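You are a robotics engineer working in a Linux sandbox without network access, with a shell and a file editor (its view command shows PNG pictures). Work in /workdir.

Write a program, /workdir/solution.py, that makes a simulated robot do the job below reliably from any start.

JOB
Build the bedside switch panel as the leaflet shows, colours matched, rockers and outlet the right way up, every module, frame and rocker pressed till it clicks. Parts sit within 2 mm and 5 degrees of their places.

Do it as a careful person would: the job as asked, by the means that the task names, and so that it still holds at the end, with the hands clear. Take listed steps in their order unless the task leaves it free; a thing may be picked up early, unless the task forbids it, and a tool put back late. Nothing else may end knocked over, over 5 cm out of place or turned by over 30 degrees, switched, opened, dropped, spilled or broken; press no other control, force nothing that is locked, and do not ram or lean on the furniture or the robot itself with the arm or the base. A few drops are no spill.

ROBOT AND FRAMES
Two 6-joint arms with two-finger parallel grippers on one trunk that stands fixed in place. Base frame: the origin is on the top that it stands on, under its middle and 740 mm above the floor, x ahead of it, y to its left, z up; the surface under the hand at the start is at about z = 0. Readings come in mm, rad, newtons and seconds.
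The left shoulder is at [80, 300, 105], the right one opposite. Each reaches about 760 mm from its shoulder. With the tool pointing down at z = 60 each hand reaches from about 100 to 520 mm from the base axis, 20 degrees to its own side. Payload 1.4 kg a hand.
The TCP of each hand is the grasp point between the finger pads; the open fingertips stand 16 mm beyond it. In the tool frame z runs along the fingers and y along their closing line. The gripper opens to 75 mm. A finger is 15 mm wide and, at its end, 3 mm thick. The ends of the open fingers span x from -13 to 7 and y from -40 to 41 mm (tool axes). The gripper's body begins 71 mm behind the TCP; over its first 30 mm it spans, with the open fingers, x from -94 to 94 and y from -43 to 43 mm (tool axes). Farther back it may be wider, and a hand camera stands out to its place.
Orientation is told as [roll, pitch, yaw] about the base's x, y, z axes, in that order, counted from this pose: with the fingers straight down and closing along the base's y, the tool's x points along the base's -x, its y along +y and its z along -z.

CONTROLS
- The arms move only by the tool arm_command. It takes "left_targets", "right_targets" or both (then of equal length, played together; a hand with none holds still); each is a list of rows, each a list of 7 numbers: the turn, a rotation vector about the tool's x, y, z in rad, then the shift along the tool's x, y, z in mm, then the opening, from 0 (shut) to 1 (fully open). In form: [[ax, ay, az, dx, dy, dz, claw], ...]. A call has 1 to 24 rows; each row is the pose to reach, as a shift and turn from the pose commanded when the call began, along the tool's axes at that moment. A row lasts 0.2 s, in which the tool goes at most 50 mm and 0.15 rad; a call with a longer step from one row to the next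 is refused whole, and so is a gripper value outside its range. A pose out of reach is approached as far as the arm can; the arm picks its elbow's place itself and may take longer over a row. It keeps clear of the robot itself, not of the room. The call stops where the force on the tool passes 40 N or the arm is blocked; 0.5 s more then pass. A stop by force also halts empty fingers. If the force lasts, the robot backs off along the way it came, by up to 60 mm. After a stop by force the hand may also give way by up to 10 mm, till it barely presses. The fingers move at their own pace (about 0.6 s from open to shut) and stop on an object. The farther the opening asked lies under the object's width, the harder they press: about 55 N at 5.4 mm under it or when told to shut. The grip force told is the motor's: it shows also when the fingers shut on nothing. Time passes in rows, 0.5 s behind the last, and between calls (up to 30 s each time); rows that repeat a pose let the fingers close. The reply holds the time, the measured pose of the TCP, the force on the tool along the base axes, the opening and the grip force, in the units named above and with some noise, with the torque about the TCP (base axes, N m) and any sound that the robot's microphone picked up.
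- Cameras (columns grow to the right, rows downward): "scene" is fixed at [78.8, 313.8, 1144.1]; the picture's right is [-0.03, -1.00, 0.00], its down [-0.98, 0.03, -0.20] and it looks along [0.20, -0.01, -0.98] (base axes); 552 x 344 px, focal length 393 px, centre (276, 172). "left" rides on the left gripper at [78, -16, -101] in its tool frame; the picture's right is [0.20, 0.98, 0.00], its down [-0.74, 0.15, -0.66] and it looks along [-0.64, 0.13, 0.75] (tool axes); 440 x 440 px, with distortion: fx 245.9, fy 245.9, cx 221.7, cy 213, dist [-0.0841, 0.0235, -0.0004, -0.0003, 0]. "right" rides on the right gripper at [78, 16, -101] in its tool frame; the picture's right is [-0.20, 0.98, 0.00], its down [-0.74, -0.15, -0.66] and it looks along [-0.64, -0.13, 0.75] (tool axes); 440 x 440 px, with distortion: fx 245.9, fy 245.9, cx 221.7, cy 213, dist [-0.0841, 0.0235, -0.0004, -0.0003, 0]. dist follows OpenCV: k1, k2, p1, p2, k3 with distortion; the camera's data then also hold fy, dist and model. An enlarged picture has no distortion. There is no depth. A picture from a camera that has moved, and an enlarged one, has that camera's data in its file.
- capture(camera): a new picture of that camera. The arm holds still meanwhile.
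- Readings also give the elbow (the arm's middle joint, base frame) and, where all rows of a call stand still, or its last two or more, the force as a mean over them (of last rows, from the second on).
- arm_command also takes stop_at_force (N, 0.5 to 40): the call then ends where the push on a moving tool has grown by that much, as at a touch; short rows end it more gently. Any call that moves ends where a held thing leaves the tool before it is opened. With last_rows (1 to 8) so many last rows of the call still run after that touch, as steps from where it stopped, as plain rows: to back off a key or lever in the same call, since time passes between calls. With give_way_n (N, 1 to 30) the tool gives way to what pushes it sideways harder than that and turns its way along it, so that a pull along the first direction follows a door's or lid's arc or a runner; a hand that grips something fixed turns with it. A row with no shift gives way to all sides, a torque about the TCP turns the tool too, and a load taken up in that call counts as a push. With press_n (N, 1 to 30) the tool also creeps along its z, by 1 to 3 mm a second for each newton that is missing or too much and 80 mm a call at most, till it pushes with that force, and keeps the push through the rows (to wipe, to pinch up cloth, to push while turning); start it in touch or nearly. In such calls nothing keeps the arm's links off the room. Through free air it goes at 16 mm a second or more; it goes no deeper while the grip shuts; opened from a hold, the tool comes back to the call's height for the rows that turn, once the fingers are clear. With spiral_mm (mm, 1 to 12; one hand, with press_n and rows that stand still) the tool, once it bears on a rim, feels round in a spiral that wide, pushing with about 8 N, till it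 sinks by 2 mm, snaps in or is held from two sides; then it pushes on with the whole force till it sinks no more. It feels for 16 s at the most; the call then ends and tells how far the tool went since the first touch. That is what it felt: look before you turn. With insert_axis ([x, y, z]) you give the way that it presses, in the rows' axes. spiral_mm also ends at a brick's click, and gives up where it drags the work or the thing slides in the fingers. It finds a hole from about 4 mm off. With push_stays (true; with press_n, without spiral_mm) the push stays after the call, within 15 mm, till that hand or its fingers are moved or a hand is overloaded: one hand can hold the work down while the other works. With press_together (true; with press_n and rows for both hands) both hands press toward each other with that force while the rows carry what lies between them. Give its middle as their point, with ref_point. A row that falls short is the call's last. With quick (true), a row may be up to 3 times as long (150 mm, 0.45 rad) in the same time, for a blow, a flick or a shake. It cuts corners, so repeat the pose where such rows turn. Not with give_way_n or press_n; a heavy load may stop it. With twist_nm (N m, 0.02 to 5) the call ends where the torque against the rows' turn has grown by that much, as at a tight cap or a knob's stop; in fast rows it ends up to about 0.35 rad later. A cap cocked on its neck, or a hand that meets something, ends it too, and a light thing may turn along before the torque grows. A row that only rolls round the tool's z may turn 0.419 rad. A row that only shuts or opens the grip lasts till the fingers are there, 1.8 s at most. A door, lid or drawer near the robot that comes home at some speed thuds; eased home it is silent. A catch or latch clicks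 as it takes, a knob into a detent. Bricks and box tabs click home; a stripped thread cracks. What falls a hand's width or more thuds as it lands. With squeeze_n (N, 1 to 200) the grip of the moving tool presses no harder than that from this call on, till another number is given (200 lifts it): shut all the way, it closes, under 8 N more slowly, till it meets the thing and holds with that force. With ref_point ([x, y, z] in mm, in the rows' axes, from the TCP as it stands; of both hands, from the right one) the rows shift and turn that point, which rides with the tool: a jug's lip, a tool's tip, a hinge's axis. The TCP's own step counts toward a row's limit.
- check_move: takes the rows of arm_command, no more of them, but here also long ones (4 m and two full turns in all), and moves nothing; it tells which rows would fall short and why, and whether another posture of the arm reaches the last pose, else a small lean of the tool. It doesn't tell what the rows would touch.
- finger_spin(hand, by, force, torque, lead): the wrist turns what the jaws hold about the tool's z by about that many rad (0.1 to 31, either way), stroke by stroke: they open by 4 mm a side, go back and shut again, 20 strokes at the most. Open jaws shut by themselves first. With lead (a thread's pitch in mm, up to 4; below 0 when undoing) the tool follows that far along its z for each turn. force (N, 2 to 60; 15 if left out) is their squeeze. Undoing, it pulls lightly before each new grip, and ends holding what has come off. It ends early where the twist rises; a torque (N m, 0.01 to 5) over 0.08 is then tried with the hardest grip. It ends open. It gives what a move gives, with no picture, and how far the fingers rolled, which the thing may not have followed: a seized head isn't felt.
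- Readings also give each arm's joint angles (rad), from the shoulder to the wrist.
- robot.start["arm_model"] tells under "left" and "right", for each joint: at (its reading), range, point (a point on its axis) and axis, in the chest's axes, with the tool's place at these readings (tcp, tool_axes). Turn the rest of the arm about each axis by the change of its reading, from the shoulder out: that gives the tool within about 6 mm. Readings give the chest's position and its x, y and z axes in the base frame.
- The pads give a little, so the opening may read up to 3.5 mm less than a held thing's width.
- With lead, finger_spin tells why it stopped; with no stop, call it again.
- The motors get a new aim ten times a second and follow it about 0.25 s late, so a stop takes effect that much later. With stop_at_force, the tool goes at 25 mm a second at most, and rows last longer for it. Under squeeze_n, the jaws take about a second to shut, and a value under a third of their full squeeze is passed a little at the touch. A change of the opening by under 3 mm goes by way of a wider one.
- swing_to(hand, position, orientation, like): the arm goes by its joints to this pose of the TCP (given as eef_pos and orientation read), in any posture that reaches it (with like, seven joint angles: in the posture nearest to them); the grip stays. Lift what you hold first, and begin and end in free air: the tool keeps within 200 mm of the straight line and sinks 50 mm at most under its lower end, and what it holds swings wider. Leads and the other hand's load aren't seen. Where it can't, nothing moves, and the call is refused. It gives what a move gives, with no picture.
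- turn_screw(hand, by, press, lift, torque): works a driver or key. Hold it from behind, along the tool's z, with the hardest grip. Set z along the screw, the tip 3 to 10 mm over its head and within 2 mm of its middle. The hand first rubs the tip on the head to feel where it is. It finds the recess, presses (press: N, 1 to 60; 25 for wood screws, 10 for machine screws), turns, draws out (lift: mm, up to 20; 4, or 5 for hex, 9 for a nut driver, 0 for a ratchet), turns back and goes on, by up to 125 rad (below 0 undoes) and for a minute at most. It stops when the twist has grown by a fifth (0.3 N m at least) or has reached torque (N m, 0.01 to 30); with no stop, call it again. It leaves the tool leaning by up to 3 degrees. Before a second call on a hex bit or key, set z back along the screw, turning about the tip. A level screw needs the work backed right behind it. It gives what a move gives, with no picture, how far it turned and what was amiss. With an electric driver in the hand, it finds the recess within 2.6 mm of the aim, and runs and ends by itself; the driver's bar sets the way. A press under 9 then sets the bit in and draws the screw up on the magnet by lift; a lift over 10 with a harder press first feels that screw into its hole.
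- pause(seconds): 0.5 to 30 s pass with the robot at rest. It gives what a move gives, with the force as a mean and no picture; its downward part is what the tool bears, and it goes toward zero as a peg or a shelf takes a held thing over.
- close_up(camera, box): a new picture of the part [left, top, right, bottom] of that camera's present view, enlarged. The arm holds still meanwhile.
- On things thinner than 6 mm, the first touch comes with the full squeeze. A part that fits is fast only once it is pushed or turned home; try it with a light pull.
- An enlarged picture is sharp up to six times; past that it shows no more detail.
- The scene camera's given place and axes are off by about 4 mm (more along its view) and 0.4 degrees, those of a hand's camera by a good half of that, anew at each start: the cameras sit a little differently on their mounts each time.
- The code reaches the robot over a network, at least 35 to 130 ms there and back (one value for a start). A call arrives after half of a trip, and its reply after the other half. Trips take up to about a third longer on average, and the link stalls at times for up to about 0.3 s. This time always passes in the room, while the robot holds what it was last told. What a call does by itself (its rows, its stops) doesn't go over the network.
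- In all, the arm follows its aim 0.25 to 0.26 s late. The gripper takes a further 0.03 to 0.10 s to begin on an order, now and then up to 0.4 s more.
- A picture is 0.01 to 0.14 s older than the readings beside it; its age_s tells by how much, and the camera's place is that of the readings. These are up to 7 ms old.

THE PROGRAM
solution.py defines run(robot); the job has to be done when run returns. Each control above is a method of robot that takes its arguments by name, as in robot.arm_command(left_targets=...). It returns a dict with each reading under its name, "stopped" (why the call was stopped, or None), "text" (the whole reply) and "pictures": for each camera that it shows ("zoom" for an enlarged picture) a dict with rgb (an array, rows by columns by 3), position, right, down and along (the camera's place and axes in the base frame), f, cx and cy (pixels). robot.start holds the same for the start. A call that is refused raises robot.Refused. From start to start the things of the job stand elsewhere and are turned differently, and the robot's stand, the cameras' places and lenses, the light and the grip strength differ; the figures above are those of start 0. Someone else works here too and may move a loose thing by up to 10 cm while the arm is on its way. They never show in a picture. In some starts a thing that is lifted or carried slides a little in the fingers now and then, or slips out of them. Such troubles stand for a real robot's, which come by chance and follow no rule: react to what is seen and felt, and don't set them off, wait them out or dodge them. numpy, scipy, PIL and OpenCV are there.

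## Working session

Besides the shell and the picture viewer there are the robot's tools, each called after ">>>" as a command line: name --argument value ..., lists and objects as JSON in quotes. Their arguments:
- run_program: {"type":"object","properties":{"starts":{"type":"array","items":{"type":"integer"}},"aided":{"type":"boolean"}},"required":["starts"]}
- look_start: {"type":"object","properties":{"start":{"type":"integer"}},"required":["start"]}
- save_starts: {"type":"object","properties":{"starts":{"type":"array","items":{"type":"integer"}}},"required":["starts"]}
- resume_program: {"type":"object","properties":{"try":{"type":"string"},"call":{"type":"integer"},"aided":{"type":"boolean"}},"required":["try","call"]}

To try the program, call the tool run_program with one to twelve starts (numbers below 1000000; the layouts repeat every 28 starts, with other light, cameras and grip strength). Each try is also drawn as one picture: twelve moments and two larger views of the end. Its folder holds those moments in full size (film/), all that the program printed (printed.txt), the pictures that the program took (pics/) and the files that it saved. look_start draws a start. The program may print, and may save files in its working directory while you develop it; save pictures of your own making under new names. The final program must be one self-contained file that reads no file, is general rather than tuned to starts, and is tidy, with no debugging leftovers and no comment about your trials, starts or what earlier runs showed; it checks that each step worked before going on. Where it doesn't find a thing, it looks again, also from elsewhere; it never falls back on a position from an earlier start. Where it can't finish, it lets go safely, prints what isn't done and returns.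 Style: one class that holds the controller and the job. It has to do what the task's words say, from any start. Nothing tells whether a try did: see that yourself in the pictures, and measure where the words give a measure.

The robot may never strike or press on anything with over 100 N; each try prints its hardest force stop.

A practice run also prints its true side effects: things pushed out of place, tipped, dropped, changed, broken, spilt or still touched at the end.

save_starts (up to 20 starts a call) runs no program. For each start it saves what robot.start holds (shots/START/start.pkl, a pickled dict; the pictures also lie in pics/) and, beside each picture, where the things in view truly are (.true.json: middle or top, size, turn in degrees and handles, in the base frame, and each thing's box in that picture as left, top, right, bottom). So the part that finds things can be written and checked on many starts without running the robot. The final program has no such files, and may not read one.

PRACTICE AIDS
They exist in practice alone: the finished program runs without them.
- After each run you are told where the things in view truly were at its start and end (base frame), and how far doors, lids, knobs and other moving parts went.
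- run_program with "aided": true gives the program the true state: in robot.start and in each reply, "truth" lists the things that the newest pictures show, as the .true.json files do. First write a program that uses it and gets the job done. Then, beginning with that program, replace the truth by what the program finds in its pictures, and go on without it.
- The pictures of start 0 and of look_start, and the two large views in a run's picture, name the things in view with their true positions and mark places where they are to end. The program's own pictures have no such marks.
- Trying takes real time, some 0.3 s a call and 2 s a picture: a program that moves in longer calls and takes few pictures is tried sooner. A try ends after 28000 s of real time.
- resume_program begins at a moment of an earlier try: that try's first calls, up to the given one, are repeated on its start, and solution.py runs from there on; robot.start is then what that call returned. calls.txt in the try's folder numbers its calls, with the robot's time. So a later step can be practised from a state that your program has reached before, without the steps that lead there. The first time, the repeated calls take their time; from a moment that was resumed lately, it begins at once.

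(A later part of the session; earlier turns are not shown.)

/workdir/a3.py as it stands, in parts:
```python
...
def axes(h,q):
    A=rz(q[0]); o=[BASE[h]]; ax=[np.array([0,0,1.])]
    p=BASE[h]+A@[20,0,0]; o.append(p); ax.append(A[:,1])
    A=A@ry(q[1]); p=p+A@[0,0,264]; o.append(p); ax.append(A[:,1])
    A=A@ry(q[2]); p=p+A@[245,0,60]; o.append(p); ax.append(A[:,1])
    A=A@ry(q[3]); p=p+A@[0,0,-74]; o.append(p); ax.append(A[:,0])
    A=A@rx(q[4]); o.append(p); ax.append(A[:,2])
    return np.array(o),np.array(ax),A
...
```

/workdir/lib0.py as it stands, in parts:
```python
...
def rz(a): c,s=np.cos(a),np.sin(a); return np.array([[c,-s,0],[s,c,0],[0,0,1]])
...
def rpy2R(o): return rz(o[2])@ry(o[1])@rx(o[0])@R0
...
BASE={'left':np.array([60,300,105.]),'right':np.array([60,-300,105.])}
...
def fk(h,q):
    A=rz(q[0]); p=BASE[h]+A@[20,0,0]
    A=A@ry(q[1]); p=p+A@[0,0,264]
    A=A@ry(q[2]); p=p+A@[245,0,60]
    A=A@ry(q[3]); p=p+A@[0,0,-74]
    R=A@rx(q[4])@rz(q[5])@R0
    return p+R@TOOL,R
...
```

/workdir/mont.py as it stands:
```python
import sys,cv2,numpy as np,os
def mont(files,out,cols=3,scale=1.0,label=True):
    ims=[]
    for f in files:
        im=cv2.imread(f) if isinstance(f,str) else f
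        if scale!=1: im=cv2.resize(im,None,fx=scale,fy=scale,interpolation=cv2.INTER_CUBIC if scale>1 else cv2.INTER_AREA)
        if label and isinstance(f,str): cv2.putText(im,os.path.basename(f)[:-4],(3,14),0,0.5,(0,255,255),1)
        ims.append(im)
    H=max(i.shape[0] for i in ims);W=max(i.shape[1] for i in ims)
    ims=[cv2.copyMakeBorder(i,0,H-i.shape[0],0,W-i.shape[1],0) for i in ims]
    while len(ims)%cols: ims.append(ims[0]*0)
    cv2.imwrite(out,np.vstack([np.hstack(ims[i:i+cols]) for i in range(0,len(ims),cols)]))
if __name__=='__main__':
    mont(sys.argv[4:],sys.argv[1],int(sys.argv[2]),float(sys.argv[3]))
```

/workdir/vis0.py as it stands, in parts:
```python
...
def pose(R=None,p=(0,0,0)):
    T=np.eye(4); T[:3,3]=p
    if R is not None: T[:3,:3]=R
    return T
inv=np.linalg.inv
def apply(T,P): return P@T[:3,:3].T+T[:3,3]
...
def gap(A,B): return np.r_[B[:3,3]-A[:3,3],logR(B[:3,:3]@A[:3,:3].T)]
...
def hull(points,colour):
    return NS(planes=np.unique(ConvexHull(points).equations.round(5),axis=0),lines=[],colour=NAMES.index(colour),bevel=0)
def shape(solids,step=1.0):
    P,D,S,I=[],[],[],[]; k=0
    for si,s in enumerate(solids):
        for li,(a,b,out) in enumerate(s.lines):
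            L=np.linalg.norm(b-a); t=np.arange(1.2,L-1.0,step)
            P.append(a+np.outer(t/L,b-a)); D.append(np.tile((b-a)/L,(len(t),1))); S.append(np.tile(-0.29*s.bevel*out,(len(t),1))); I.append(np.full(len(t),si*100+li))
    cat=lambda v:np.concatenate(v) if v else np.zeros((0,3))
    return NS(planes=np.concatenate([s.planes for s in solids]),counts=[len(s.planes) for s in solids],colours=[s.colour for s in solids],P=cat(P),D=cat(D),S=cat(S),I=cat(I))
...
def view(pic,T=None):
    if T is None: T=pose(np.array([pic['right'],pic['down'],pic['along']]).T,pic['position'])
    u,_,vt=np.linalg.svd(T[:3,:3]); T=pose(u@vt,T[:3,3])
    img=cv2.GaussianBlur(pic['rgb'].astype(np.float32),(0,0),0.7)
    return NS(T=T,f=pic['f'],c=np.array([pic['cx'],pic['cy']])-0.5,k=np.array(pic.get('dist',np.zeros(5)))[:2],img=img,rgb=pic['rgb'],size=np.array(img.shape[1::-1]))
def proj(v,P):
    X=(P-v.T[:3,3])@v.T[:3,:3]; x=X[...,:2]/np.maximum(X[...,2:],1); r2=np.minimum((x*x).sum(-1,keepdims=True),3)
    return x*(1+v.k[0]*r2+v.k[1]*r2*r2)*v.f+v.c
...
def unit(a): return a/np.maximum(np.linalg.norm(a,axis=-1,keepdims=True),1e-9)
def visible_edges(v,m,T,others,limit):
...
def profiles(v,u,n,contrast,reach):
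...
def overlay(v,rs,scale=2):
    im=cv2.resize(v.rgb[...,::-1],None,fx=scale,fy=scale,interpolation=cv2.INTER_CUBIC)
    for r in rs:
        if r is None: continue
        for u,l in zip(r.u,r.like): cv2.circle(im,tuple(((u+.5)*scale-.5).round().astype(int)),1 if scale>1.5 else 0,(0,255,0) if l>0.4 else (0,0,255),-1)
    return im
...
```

```bash
cd /workdir; cat > a9.py <<'E'
from a5 import *
from scipy.optimize import least_squares
def rings(x,w,s):
    # rows: z, far x, inner recess, near x, thickness
    return [np.array([[a,s*(w/2+e),z],[b,s*(w/2+e),z],[b,s*(w/2+t),z],[a,s*(w/2+t),z]]) for z,a,e,b,t in x.reshape(-1,5)]
def fing(x,w):
    S=[]
    for s in (-1,1):
        rr=rings(x,w,s)
        for k,(u,v) in enumerate(zip(rr,rr[1:])):
            so=hull(np.r_[u,v],'finger'); so.lines=[(u[i],v[i],np.zeros(3)) for i in (0,2)]
            if k==0: so.lines+=[(u[0],u[1],np.zeros(3)),(u[1],u[2],np.zeros(3))]
            S.append(so)
    return S
def lines(x,w):
    o=[]
    for s in (-1,1):
        rr=rings(x,w,s)
        for k,(u,v) in enumerate(zip(rr,rr[1:])): o.append([(u[0],v[0]),(u[2],v[2]),(u[0],u[1]),(u[1],u[2])])
    return np.array(o)
x0=np.array([[14,-6,0,4.8,2.2],[6,-11.5,0,6.5,3.8],[-14,-25,.8,6.5,7.5],[-42,-44,2,8.5,18.]]).ravel(); x=x0.copy()
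obs=[]
for l in pickle.load(open('runs/007_start27/log.pkl','rb')):
    if l['kind']=='pic' and (l['tag']=='fingers' and l['r']['right_gripper_width']>10):
        h=l['cam']; Tt=pose(rpy2R(l['r'][h+'_orientation']),l['r'][h+'_eef_pos']); v=view(l['pic']); v.T=inv(Tt)@v.T; obs.append((v,l['r'][h+'_gripper_width'],27*2+(h=='right')))
for s in range(28):
    d=pickle.load(open(f'shots/{s}/start.pkl','rb'))
    for h in BASE:
        Tt=pose(rpy2R(d[h+'_orientation']),d[h+'_eef_pos']); v=view(d['pictures'][h]); v.T=inv(Tt)@v.T; obs.append((v,75,2*s+(h=='right')))
mo=np.zeros((56,3))
for it in range(6):
    data=[]; out=[]; sc=[]
    for v,w,g in obs:
        sol=fing(x,w); m=shape(sol); T=pose(None,mo[g])
        r=fit(v,m,T,np.diag([2,2,2,1e-4,1e-4,1e-4] if it<3 else [.5,.5,.5,1e-4,1e-4,1e-4])**2,[],rounds=3 if it<3 else 1,limit=300); sc.append(r.score); T=r.T
        idx,side,con=visible_edges(v,m,T,[],300); I=m.I[idx].astype(int); Ls=lines(x,w)[I//100,I%100]
        frac=np.linalg.norm(m.P[idx]-Ls[:,0],axis=1)/np.linalg.norm(Ls[:,1]-Ls[:,0],axis=1)
        P=apply(T,m.P[idx]); u=proj(v,P); t=unit(proj(v,P+0.2*m.D[idx])-u); nn=np.c_[-t[:,1],t[:,0]]; nn*=np.sign(((proj(v,P+0.2*side)-u)*nn).sum(1))[:,None]
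        E=profiles(v,u,nn,con,12); offs=np.arange(-12,12.01,.5); s=[4,3,2,1.5,1,1][it]*(v.f/246)**.5
        peak=np.zeros(E.shape,bool); peak[:,1:-1]=(E[:,1:-1]>E[:,:-2])&(E[:,1:-1]>=E[:,2:])
        W=peak*E**2/(E**2+.2**2)*np.exp(-.5*(offs/s)**2); k=W.argmax(1).clip(1,len(offs)-2); row=np.arange(len(k))
        a,b,c=E[row,k-1],E[row,k],E[row,k+1]; res=offs[k]+0.25*np.clip((a-c)/np.minimum(a-2*b+c,-1e-9),-2,2)
        data.append((v,w,g,I,frac,u+nn*res[:,None],nn,W[row,k]*(6 if v.f>300 else 1)))
        if len(out)<6: out.append(overlay(v,[r],1.4)[:450])
    def R(x,mo,d):
        v,w,g,I,frac,u,nn,W=d; Ls=lines(x,w)[I//100,I%100]
        return ((proj(v,Ls[:,0]+frac[:,None]*(Ls[:,1]-Ls[:,0])+mo[g])-u)*nn).sum(1)*np.sqrt(W)
    for gn in range(2):
        n=len(x); A=np.zeros((n+168,n+168)); b=np.zeros(n+168)
        pri=np.tile([3,3,1,3,2.],4); pri[2]=pri[7]=.01; pri[15]=.01
        A[range(n),range(n)]+=1/pri**2*3; b[:n]+=(x0-x)/pri**2*3; A[range(n,n+168),range(n,n+168)]+=3/1.5**2; b[n:]-=3*mo.ravel()/1.5**2
        for d in data:
            r0=R(x,mo,d); J=[(R(x+.01*e,mo,d)-r0)/.01 for e in np.eye(n)]+[(R(x,mo+.01*e,d)-r0)/.01 for e in np.eye(3)]; J=np.array(J).T
            ii=np.r_[np.arange(n),n+3*d[2]+np.arange(3)]; A[np.ix_(ii,ii)]+=J.T@J; b[ii]-=J.T@r0
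        dx=np.linalg.solve(A,b); x+=dx[:n]; mo+=dx[n:].reshape(-1,3)
    print(it,np.mean(sc),np.min(sc),mo.mean(0),mo.std(0),mo[54:].ravel())
print(x.reshape(-1,5).round(2).tolist()); mont(out,'v/a.png',3,1)
E
export OMP_NUM_THREADS=1; time python3 a9.py
```

```text
0 0.4327810704697721 0.25483207867519686 [-0.047  0.054  0.04 ] [2.338 1.614 2.036] [-0.963  1.826  1.966 -0.848 -1.931  0.919]
1 0.5794933409266756 0.37018770617597346 [-0.053  0.056  0.035] [2.334 1.614 2.073] [-0.95   1.762  1.892 -0.903 -1.92   0.98 ]
2 0.5860814527055139 0.3818910634861637 [-0.054  0.052  0.03 ] [2.325 1.608 2.053] [-0.932  1.76   1.888 -0.98  -1.918  1.053]
3 0.5870392479935503 0.37663585020181484 [-0.056  0.054  0.027] [2.32  1.606 2.032] [-0.931  1.753  1.894 -0.979 -1.923  1.053]
4 0.5874304987740958 0.37300781616912876 [-0.057  0.059  0.024] [2.31  1.604 2.012] [-0.913  1.738  1.882 -1.006 -1.927  1.066]
5 0.586982808032978 0.37344503272435164 [-0.059  0.059  0.022] [2.31  1.604 2.013] [-0.923  1.742  1.898 -1.005 -1.926  1.072]
[[13.44, -3.71, 0.01, 6.81, 1.71], [2.04, -14.49, 0.0, 6.91, 3.94], [-13.94, -29.14, 0.83, 6.78, 6.78], [-42.0, -53.71, 2.37, 7.2, 18.33]]
real	0m28.679s
user	0m27.427s
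sys	0m1.101s
```

View /workdir/v/a.png

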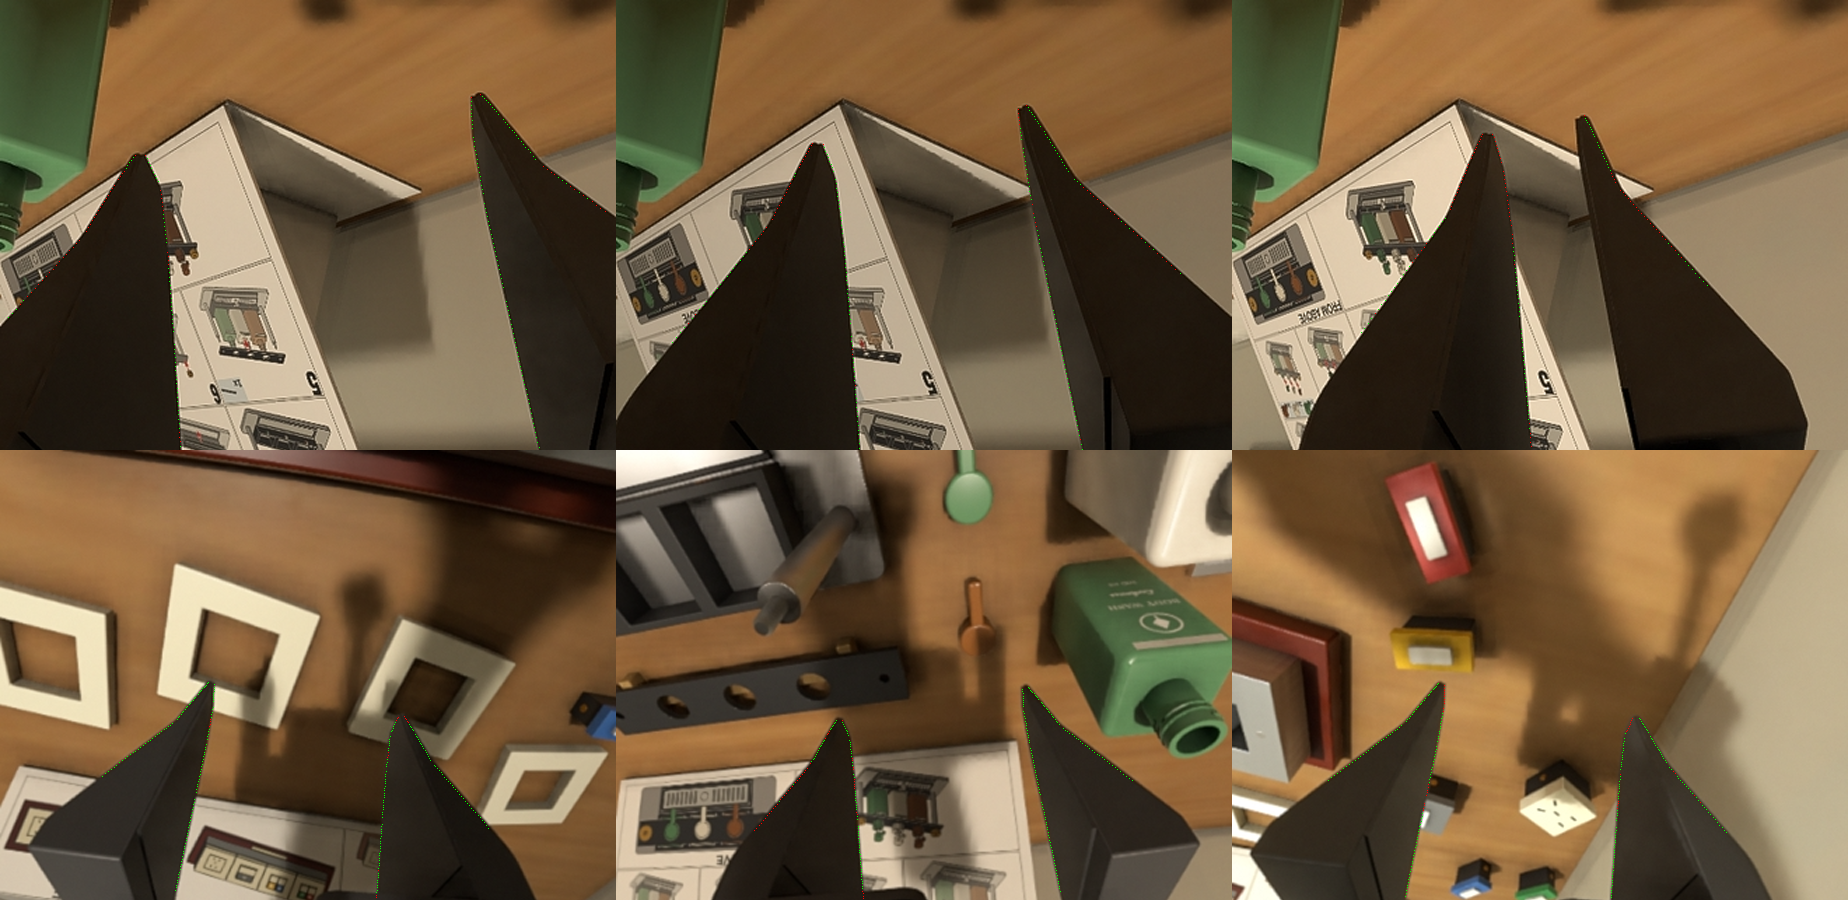

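```bash
cd /workdir
cat > a10.py <<'E'
exec(open('a3.py').read().split("for mode in")[0])
MT={'left':np.array([.92,-1.74,-1.9]),'right':np.array([1,1.93,-1.07])}
mid=np.array([0,.3,0,-.3,0,0])
def feats(d,mode):
    F=[np.eye(6)*.04]
    if 'comp' in mode: F.append(np.diag(d.tau*[0,.004,.008,.02,.02,0]))
    if 'slope' in mode: F.append(np.diag(d.q-mid)*.015)
    if 'sin2' in mode: F+= [np.diag(np.sin(2*d.q))*.005,np.diag(np.cos(2*d.q))*.005]
    if 'back' in mode: F.append(np.diag(d.dir)*.002)
    return np.hstack(F)
for h in ('left','right'):
  Dh=[d for d in D if d.h==h]
  for mode in ('','comp','slope','back','back comp','back slope','back slope comp','back slope sin2 comp'):
    A=[];b=[]
    for d in Dh:
        o,ax,_=axes(h,d.q); p,R=fk(h,d.q); Tt=pose(R,p); B=pose(rz(np.radians(-88)),[306,-7,0])
        M=d.mount.copy(); M[:3,3]+=MT[h]; Tm=B@d.cam@inv(M)
        J=np.r_[np.cross(ax,p-o).T,ax.T]
        camp=(Tt@M)[:3,3]
        Jm=np.r_[np.cross(R.T,p-camp).T,R]*.004
        Jb=np.zeros((6,5)); Jb[:3,:3]=np.diag([.4,.4,1]); Jb[:,3]=np.r_[np.cross([0,0,1],p-B[:3,3]),0,0,1]*.006; Jb[:3,4]=-(camp-B[:3,3])*.01
        Js=np.r_[R,np.zeros((3,3))]*.5
        A.append(np.c_[Jb,Jm,Js,J@feats(d,mode)]); b.append(gap(Tt,Tm))
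    A=np.array(A);b=np.array(b); w=1/np.array([.5,.5,.6,.003,.003,.003]); e=[]
    def sol(m):
        a=(A[m]*w[:,None]).reshape(-1,A.shape[2]); return np.linalg.solve(a.T@a+np.eye(A.shape[2]),a.T@(b[m]*w).ravel())
    for i in range(len(Dh)): e.append(b[i]-A[i]@sol(np.arange(len(Dh))!=i))
    x=sol(np.ones(len(Dh),bool))
    print(h,'%-22s'%mode,'LOO mad',(1.48*np.median(np.abs(e),0)*[1,1,1,57.3,57.3,57.3]).round(2),'scale',round(x[4]*.01,4),'z',x[2].round(2), (x[17:23]*.015).round(4) if mode=='back slope' else '')
E
python3 a10.py
```

```text
left                        LOO mad [0.96 1.07 1.2  0.5  0.27 0.18] scale 0.0065 z -1.17 
left comp                   LOO mad [0.99 0.83 1.   0.48 0.35 0.2 ] scale 0.0081 z -0.2 
left slope                  LOO mad [0.97 0.93 1.11 0.5  0.39 0.23] scale 0.0063 z -1.78 
left back                   LOO mad [0.86 1.06 1.24 0.52 0.29 0.2 ] scale 0.007 z -0.88 
left back comp              LOO mad [1.26 0.62 0.97 0.43 0.33 0.23] scale 0.008 z 0.1 
left back slope             LOO mad [0.84 0.75 1.22 0.53 0.36 0.26] scale 0.0059 z -1.38 [-0.003  0.001 -0.003 -0.012 -0.013  0.   ]
left back slope comp        LOO mad [1.1  0.74 0.95 0.43 0.36 0.26] scale 0.006 z 1.24 
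left back slope sin2 comp   LOO mad [1.05 0.84 0.99 0.39 0.39 0.19] scale 0.007 z 0.76 
right                        LOO mad [0.92 0.95 0.9  0.39 0.27 0.24] scale 0.0035 z -0.63 
right comp                   LOO mad [0.86 0.76 0.63 0.26 0.34 0.24] scale 0.0039 z -1.2 
right slope                  LOO mad [0.88 0.75 0.73 0.26 0.34 0.26] scale 0.0039 z -1.11 
right back                   LOO mad [0.49 0.51 1.18 0.37 0.24 0.2 ] scale 0.0025 z -1.04 
right back comp              LOO mad [0.65 0.44 0.33 0.26 0.26 0.22] scale 0.0032 z -0.87 
right back slope             LOO mad [0.55 0.49 0.45 0.27 0.23 0.28] scale 0.0034 z -0.75 [ 0.006  0.013 -0.006 -0.01   0.005  0.   ]
right back slope comp        LOO mad [0.61 0.36 0.44 0.25 0.21 0.28] scale 0.0027 z 0.02 
right back slope sin2 comp   LOO mad [0.63 0.38 0.42 0.26 0.23 0.31] scale 0.0026 z 0.11 
```

```bash
cd /workdir && ls && cat lib0.py
```

```text
a1.py
a10.py
a2.py
a3.py
a4.py
a5.py
a6.py
a7.py
a8.py
a9.py
boxfit.pkl
dims.py
e1.py
e2.py
e3.py
lib0.py
mont.py
montage.py
pics
runs
shots
solution.py
start0
tools.py
v
vis0.py
import numpy as np, cv2, pickle
from scipy.spatial.transform import Rotation as Ro
np.set_printoptions(precision=3,suppress=True,linewidth=160)
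R0=np.diag([-1.,1,-1])
def rx(a): c,s=np.cos(a),np.sin(a); return np.array([[1,0,0],[0,c,-s],[0,s,c]])
def ry(a): c,s=np.cos(a),np.sin(a); return np.array([[c,0,s],[0,1,0],[-s,0,c]])
def rz(a): c,s=np.cos(a),np.sin(a); return np.array([[c,-s,0],[s,c,0],[0,0,1]])
def wrap(a): return (a+np.pi)%(2*np.pi)-np.pi
def rpy2R(o): return rz(o[2])@ry(o[1])@rx(o[0])@R0
def R2rpy(R): return Ro.from_matrix(R@R0).as_euler('xyz')
def logR(R): return Ro.from_matrix(R).as_rotvec()
def expR(v): return Ro.from_rotvec(v).as_matrix()
BASE={'left':np.array([60,300,105.]),'right':np.array([60,-300,105.])}
SG={'left':-1,'right':1}
TOOL=np.array([44,0,166.3])
LF=np.hypot(245,60); AF=np.arctan2(60,245)
H=np.pi/2
def canon(h,j):
    s=SG[h]; return np.array([s*j[0],j[1],j[3]-H,j[4]-H,-s*(j[5]-H),-s*j[6]])
def fk(h,q):
    A=rz(q[0]); p=BASE[h]+A@[20,0,0]
    A=A@ry(q[1]); p=p+A@[0,0,264]
    A=A@ry(q[2]); p=p+A@[245,0,60]
    A=A@ry(q[3]); p=p+A@[0,0,-74]
    R=A@rx(q[4])@rz(q[5])@R0
    return p+R@TOOL,R
LO=np.array([-2.58,-1.535,0.035-H,-1.535-H,-1.535,-2.059]); HI=np.array([2.58,2.059,3.054-H,1.535-H,1.535,2.059])
def ik(h,p,R):
    w=p-R@TOOL-BASE[h]; q0=np.arctan2(w[1],w[0])
    M=rz(-q0)@R@R0
    q4=np.arcsin(-M[1,2]); ph=np.arctan2(M[0,2],M[2,2]); q5=np.arctan2(M[1,0],M[1,1])
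    r=np.hypot(w[0],w[1])-20+74*np.sin(ph); z=w[2]+74*np.cos(ph)
    d=np.hypot(r,z); c=(264**2+d*d-LF**2)/(2*264*d)
    if abs(c)>1: return None
    q1=H-np.arctan2(z,r)-np.arccos(c)
    e=np.array([r-264*np.sin(q1),z-264*np.cos(q1)])
    a=AF-np.arctan2(e[1],e[0])
    return np.array([q0,q1,a-q1,ph-a,q4,q5])
def ok(q,m=0.0): return q is not None and (q>LO+m).all() and (q<HI-m).all()
class Dev:
    def __init__(s,robot):
        s.r=robot; s.last=robot.start; s.cmd={}; s.claw={'left':1,'right':1}; s.log=[]
        for h in BASE: s.cmd[h]=s.pose(h)
    def pose(s,h): return np.array(s.last[h+'_eef_pos']),rpy2R(s.last[h+'_orientation'])
    def q(s,h): return canon(h,s.last[h+'_joint angles'])
    def rec(s,kind,r,**k):
        s.log.append(dict(kind=kind,r={a:b for a,b in r.items() if a!='pictures'},cmd=dict(s.cmd),**k))
    def swing(s,h,p,R):
        s.last=s.r.swing_to(hand=h,position=[float(x) for x in p],orientation=[float(x) for x in R2rpy(R)])
        s.cmd[h]=(np.array(p,float),R); s.rec('swing',s.last,h=h)
    def rows(s,h,poses,claw=None,**kw):
        if claw is not None: s.claw[h]=claw
        for i in range(0,len(poses),24):
            p0,Q=s.cmd[h]
            rows=[[*map(float,logR(Q.T@R)),*map(float,Q.T@(p-p0)),float(s.claw[h])] for p,R in poses[i:i+24]]
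            s.last=s.r.arm_command(**{h+'_targets':rows},**kw)
            s.cmd[h]=poses[i:i+24][-1]; s.rec('move',s.last,h=h,kw=kw)
            extra=[l for l in s.last['text'].split('\n') if not any(l.startswith(k) for k in ('t:','left_','right_','chest')) and 'joints allow' not in l]
            if extra or s.last['stopped']: print('  !',s.last['stopped'],extra)
        return s.last
    def line(s,h,p,R=None,step=40,hold=0,**kw):
        p0,Q=s.cmd[h]; p=np.array(p,float); R=Q if R is None else R
        w=logR(Q.T@R); n=int(max(1,np.ceil(np.linalg.norm(p-p0)/step),np.ceil(np.linalg.norm(w)/0.13)))
        return s.rows(h,[(p0+(p-p0)*i/n,Q@expR(w*i/n)) for i in range(1,n+1)]+[(p,R)]*hold,**kw)
    def joint(s,h,p,R,hold=0,**kw):
        a=ik(h,*s.cmd[h]); b=ik(h,np.array(p,float),R)
        assert ok(b),b
        n=1
        while 1:
            P=[fk(h,a+(b-a)*i/n) for i in range(n+1)]
            if all(np.linalg.norm(x[0]-y[0])<45 and np.linalg.norm(logR(x[1].T@y[1]))<0.14 for x,y in zip(P,P[1:])): break
            n+=1
        return s.rows(h,P[1:]+[P[-1]]*hold,**kw)
    def pic(s,cam,box=None,tag=''):
        r=s.r.capture(camera=cam) if box is None else s.r.close_up(camera=cam,box=[int(b) for b in box])
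        p=r['pictures'][cam if box is None else 'zoom']
        s.log.append(dict(kind='pic',cam=cam,pic=p,tag=tag,r={a:b for a,b in s.last.items() if a!='pictures'},cmd=dict(s.cmd),truth=r.get('truth')))
        return p
    def save(s): pickle.dump(s.log,open('log.pkl','wb'))
def project(pic,P):
    X=(np.atleast_2d(P)-pic['position'])@np.array([pic['right'],pic['down'],pic['along']]).T
    x=X[:,:2]/X[:,2:]
    if 'dist' in pic:
        k1,k2,p1,p2,k3=pic['dist']; r2=(x**2).sum(1,keepdims=True); x=x*(1+k1*r2+k2*r2*r2)
    return x*pic['f']+[pic['cx'],pic['cy']]
```

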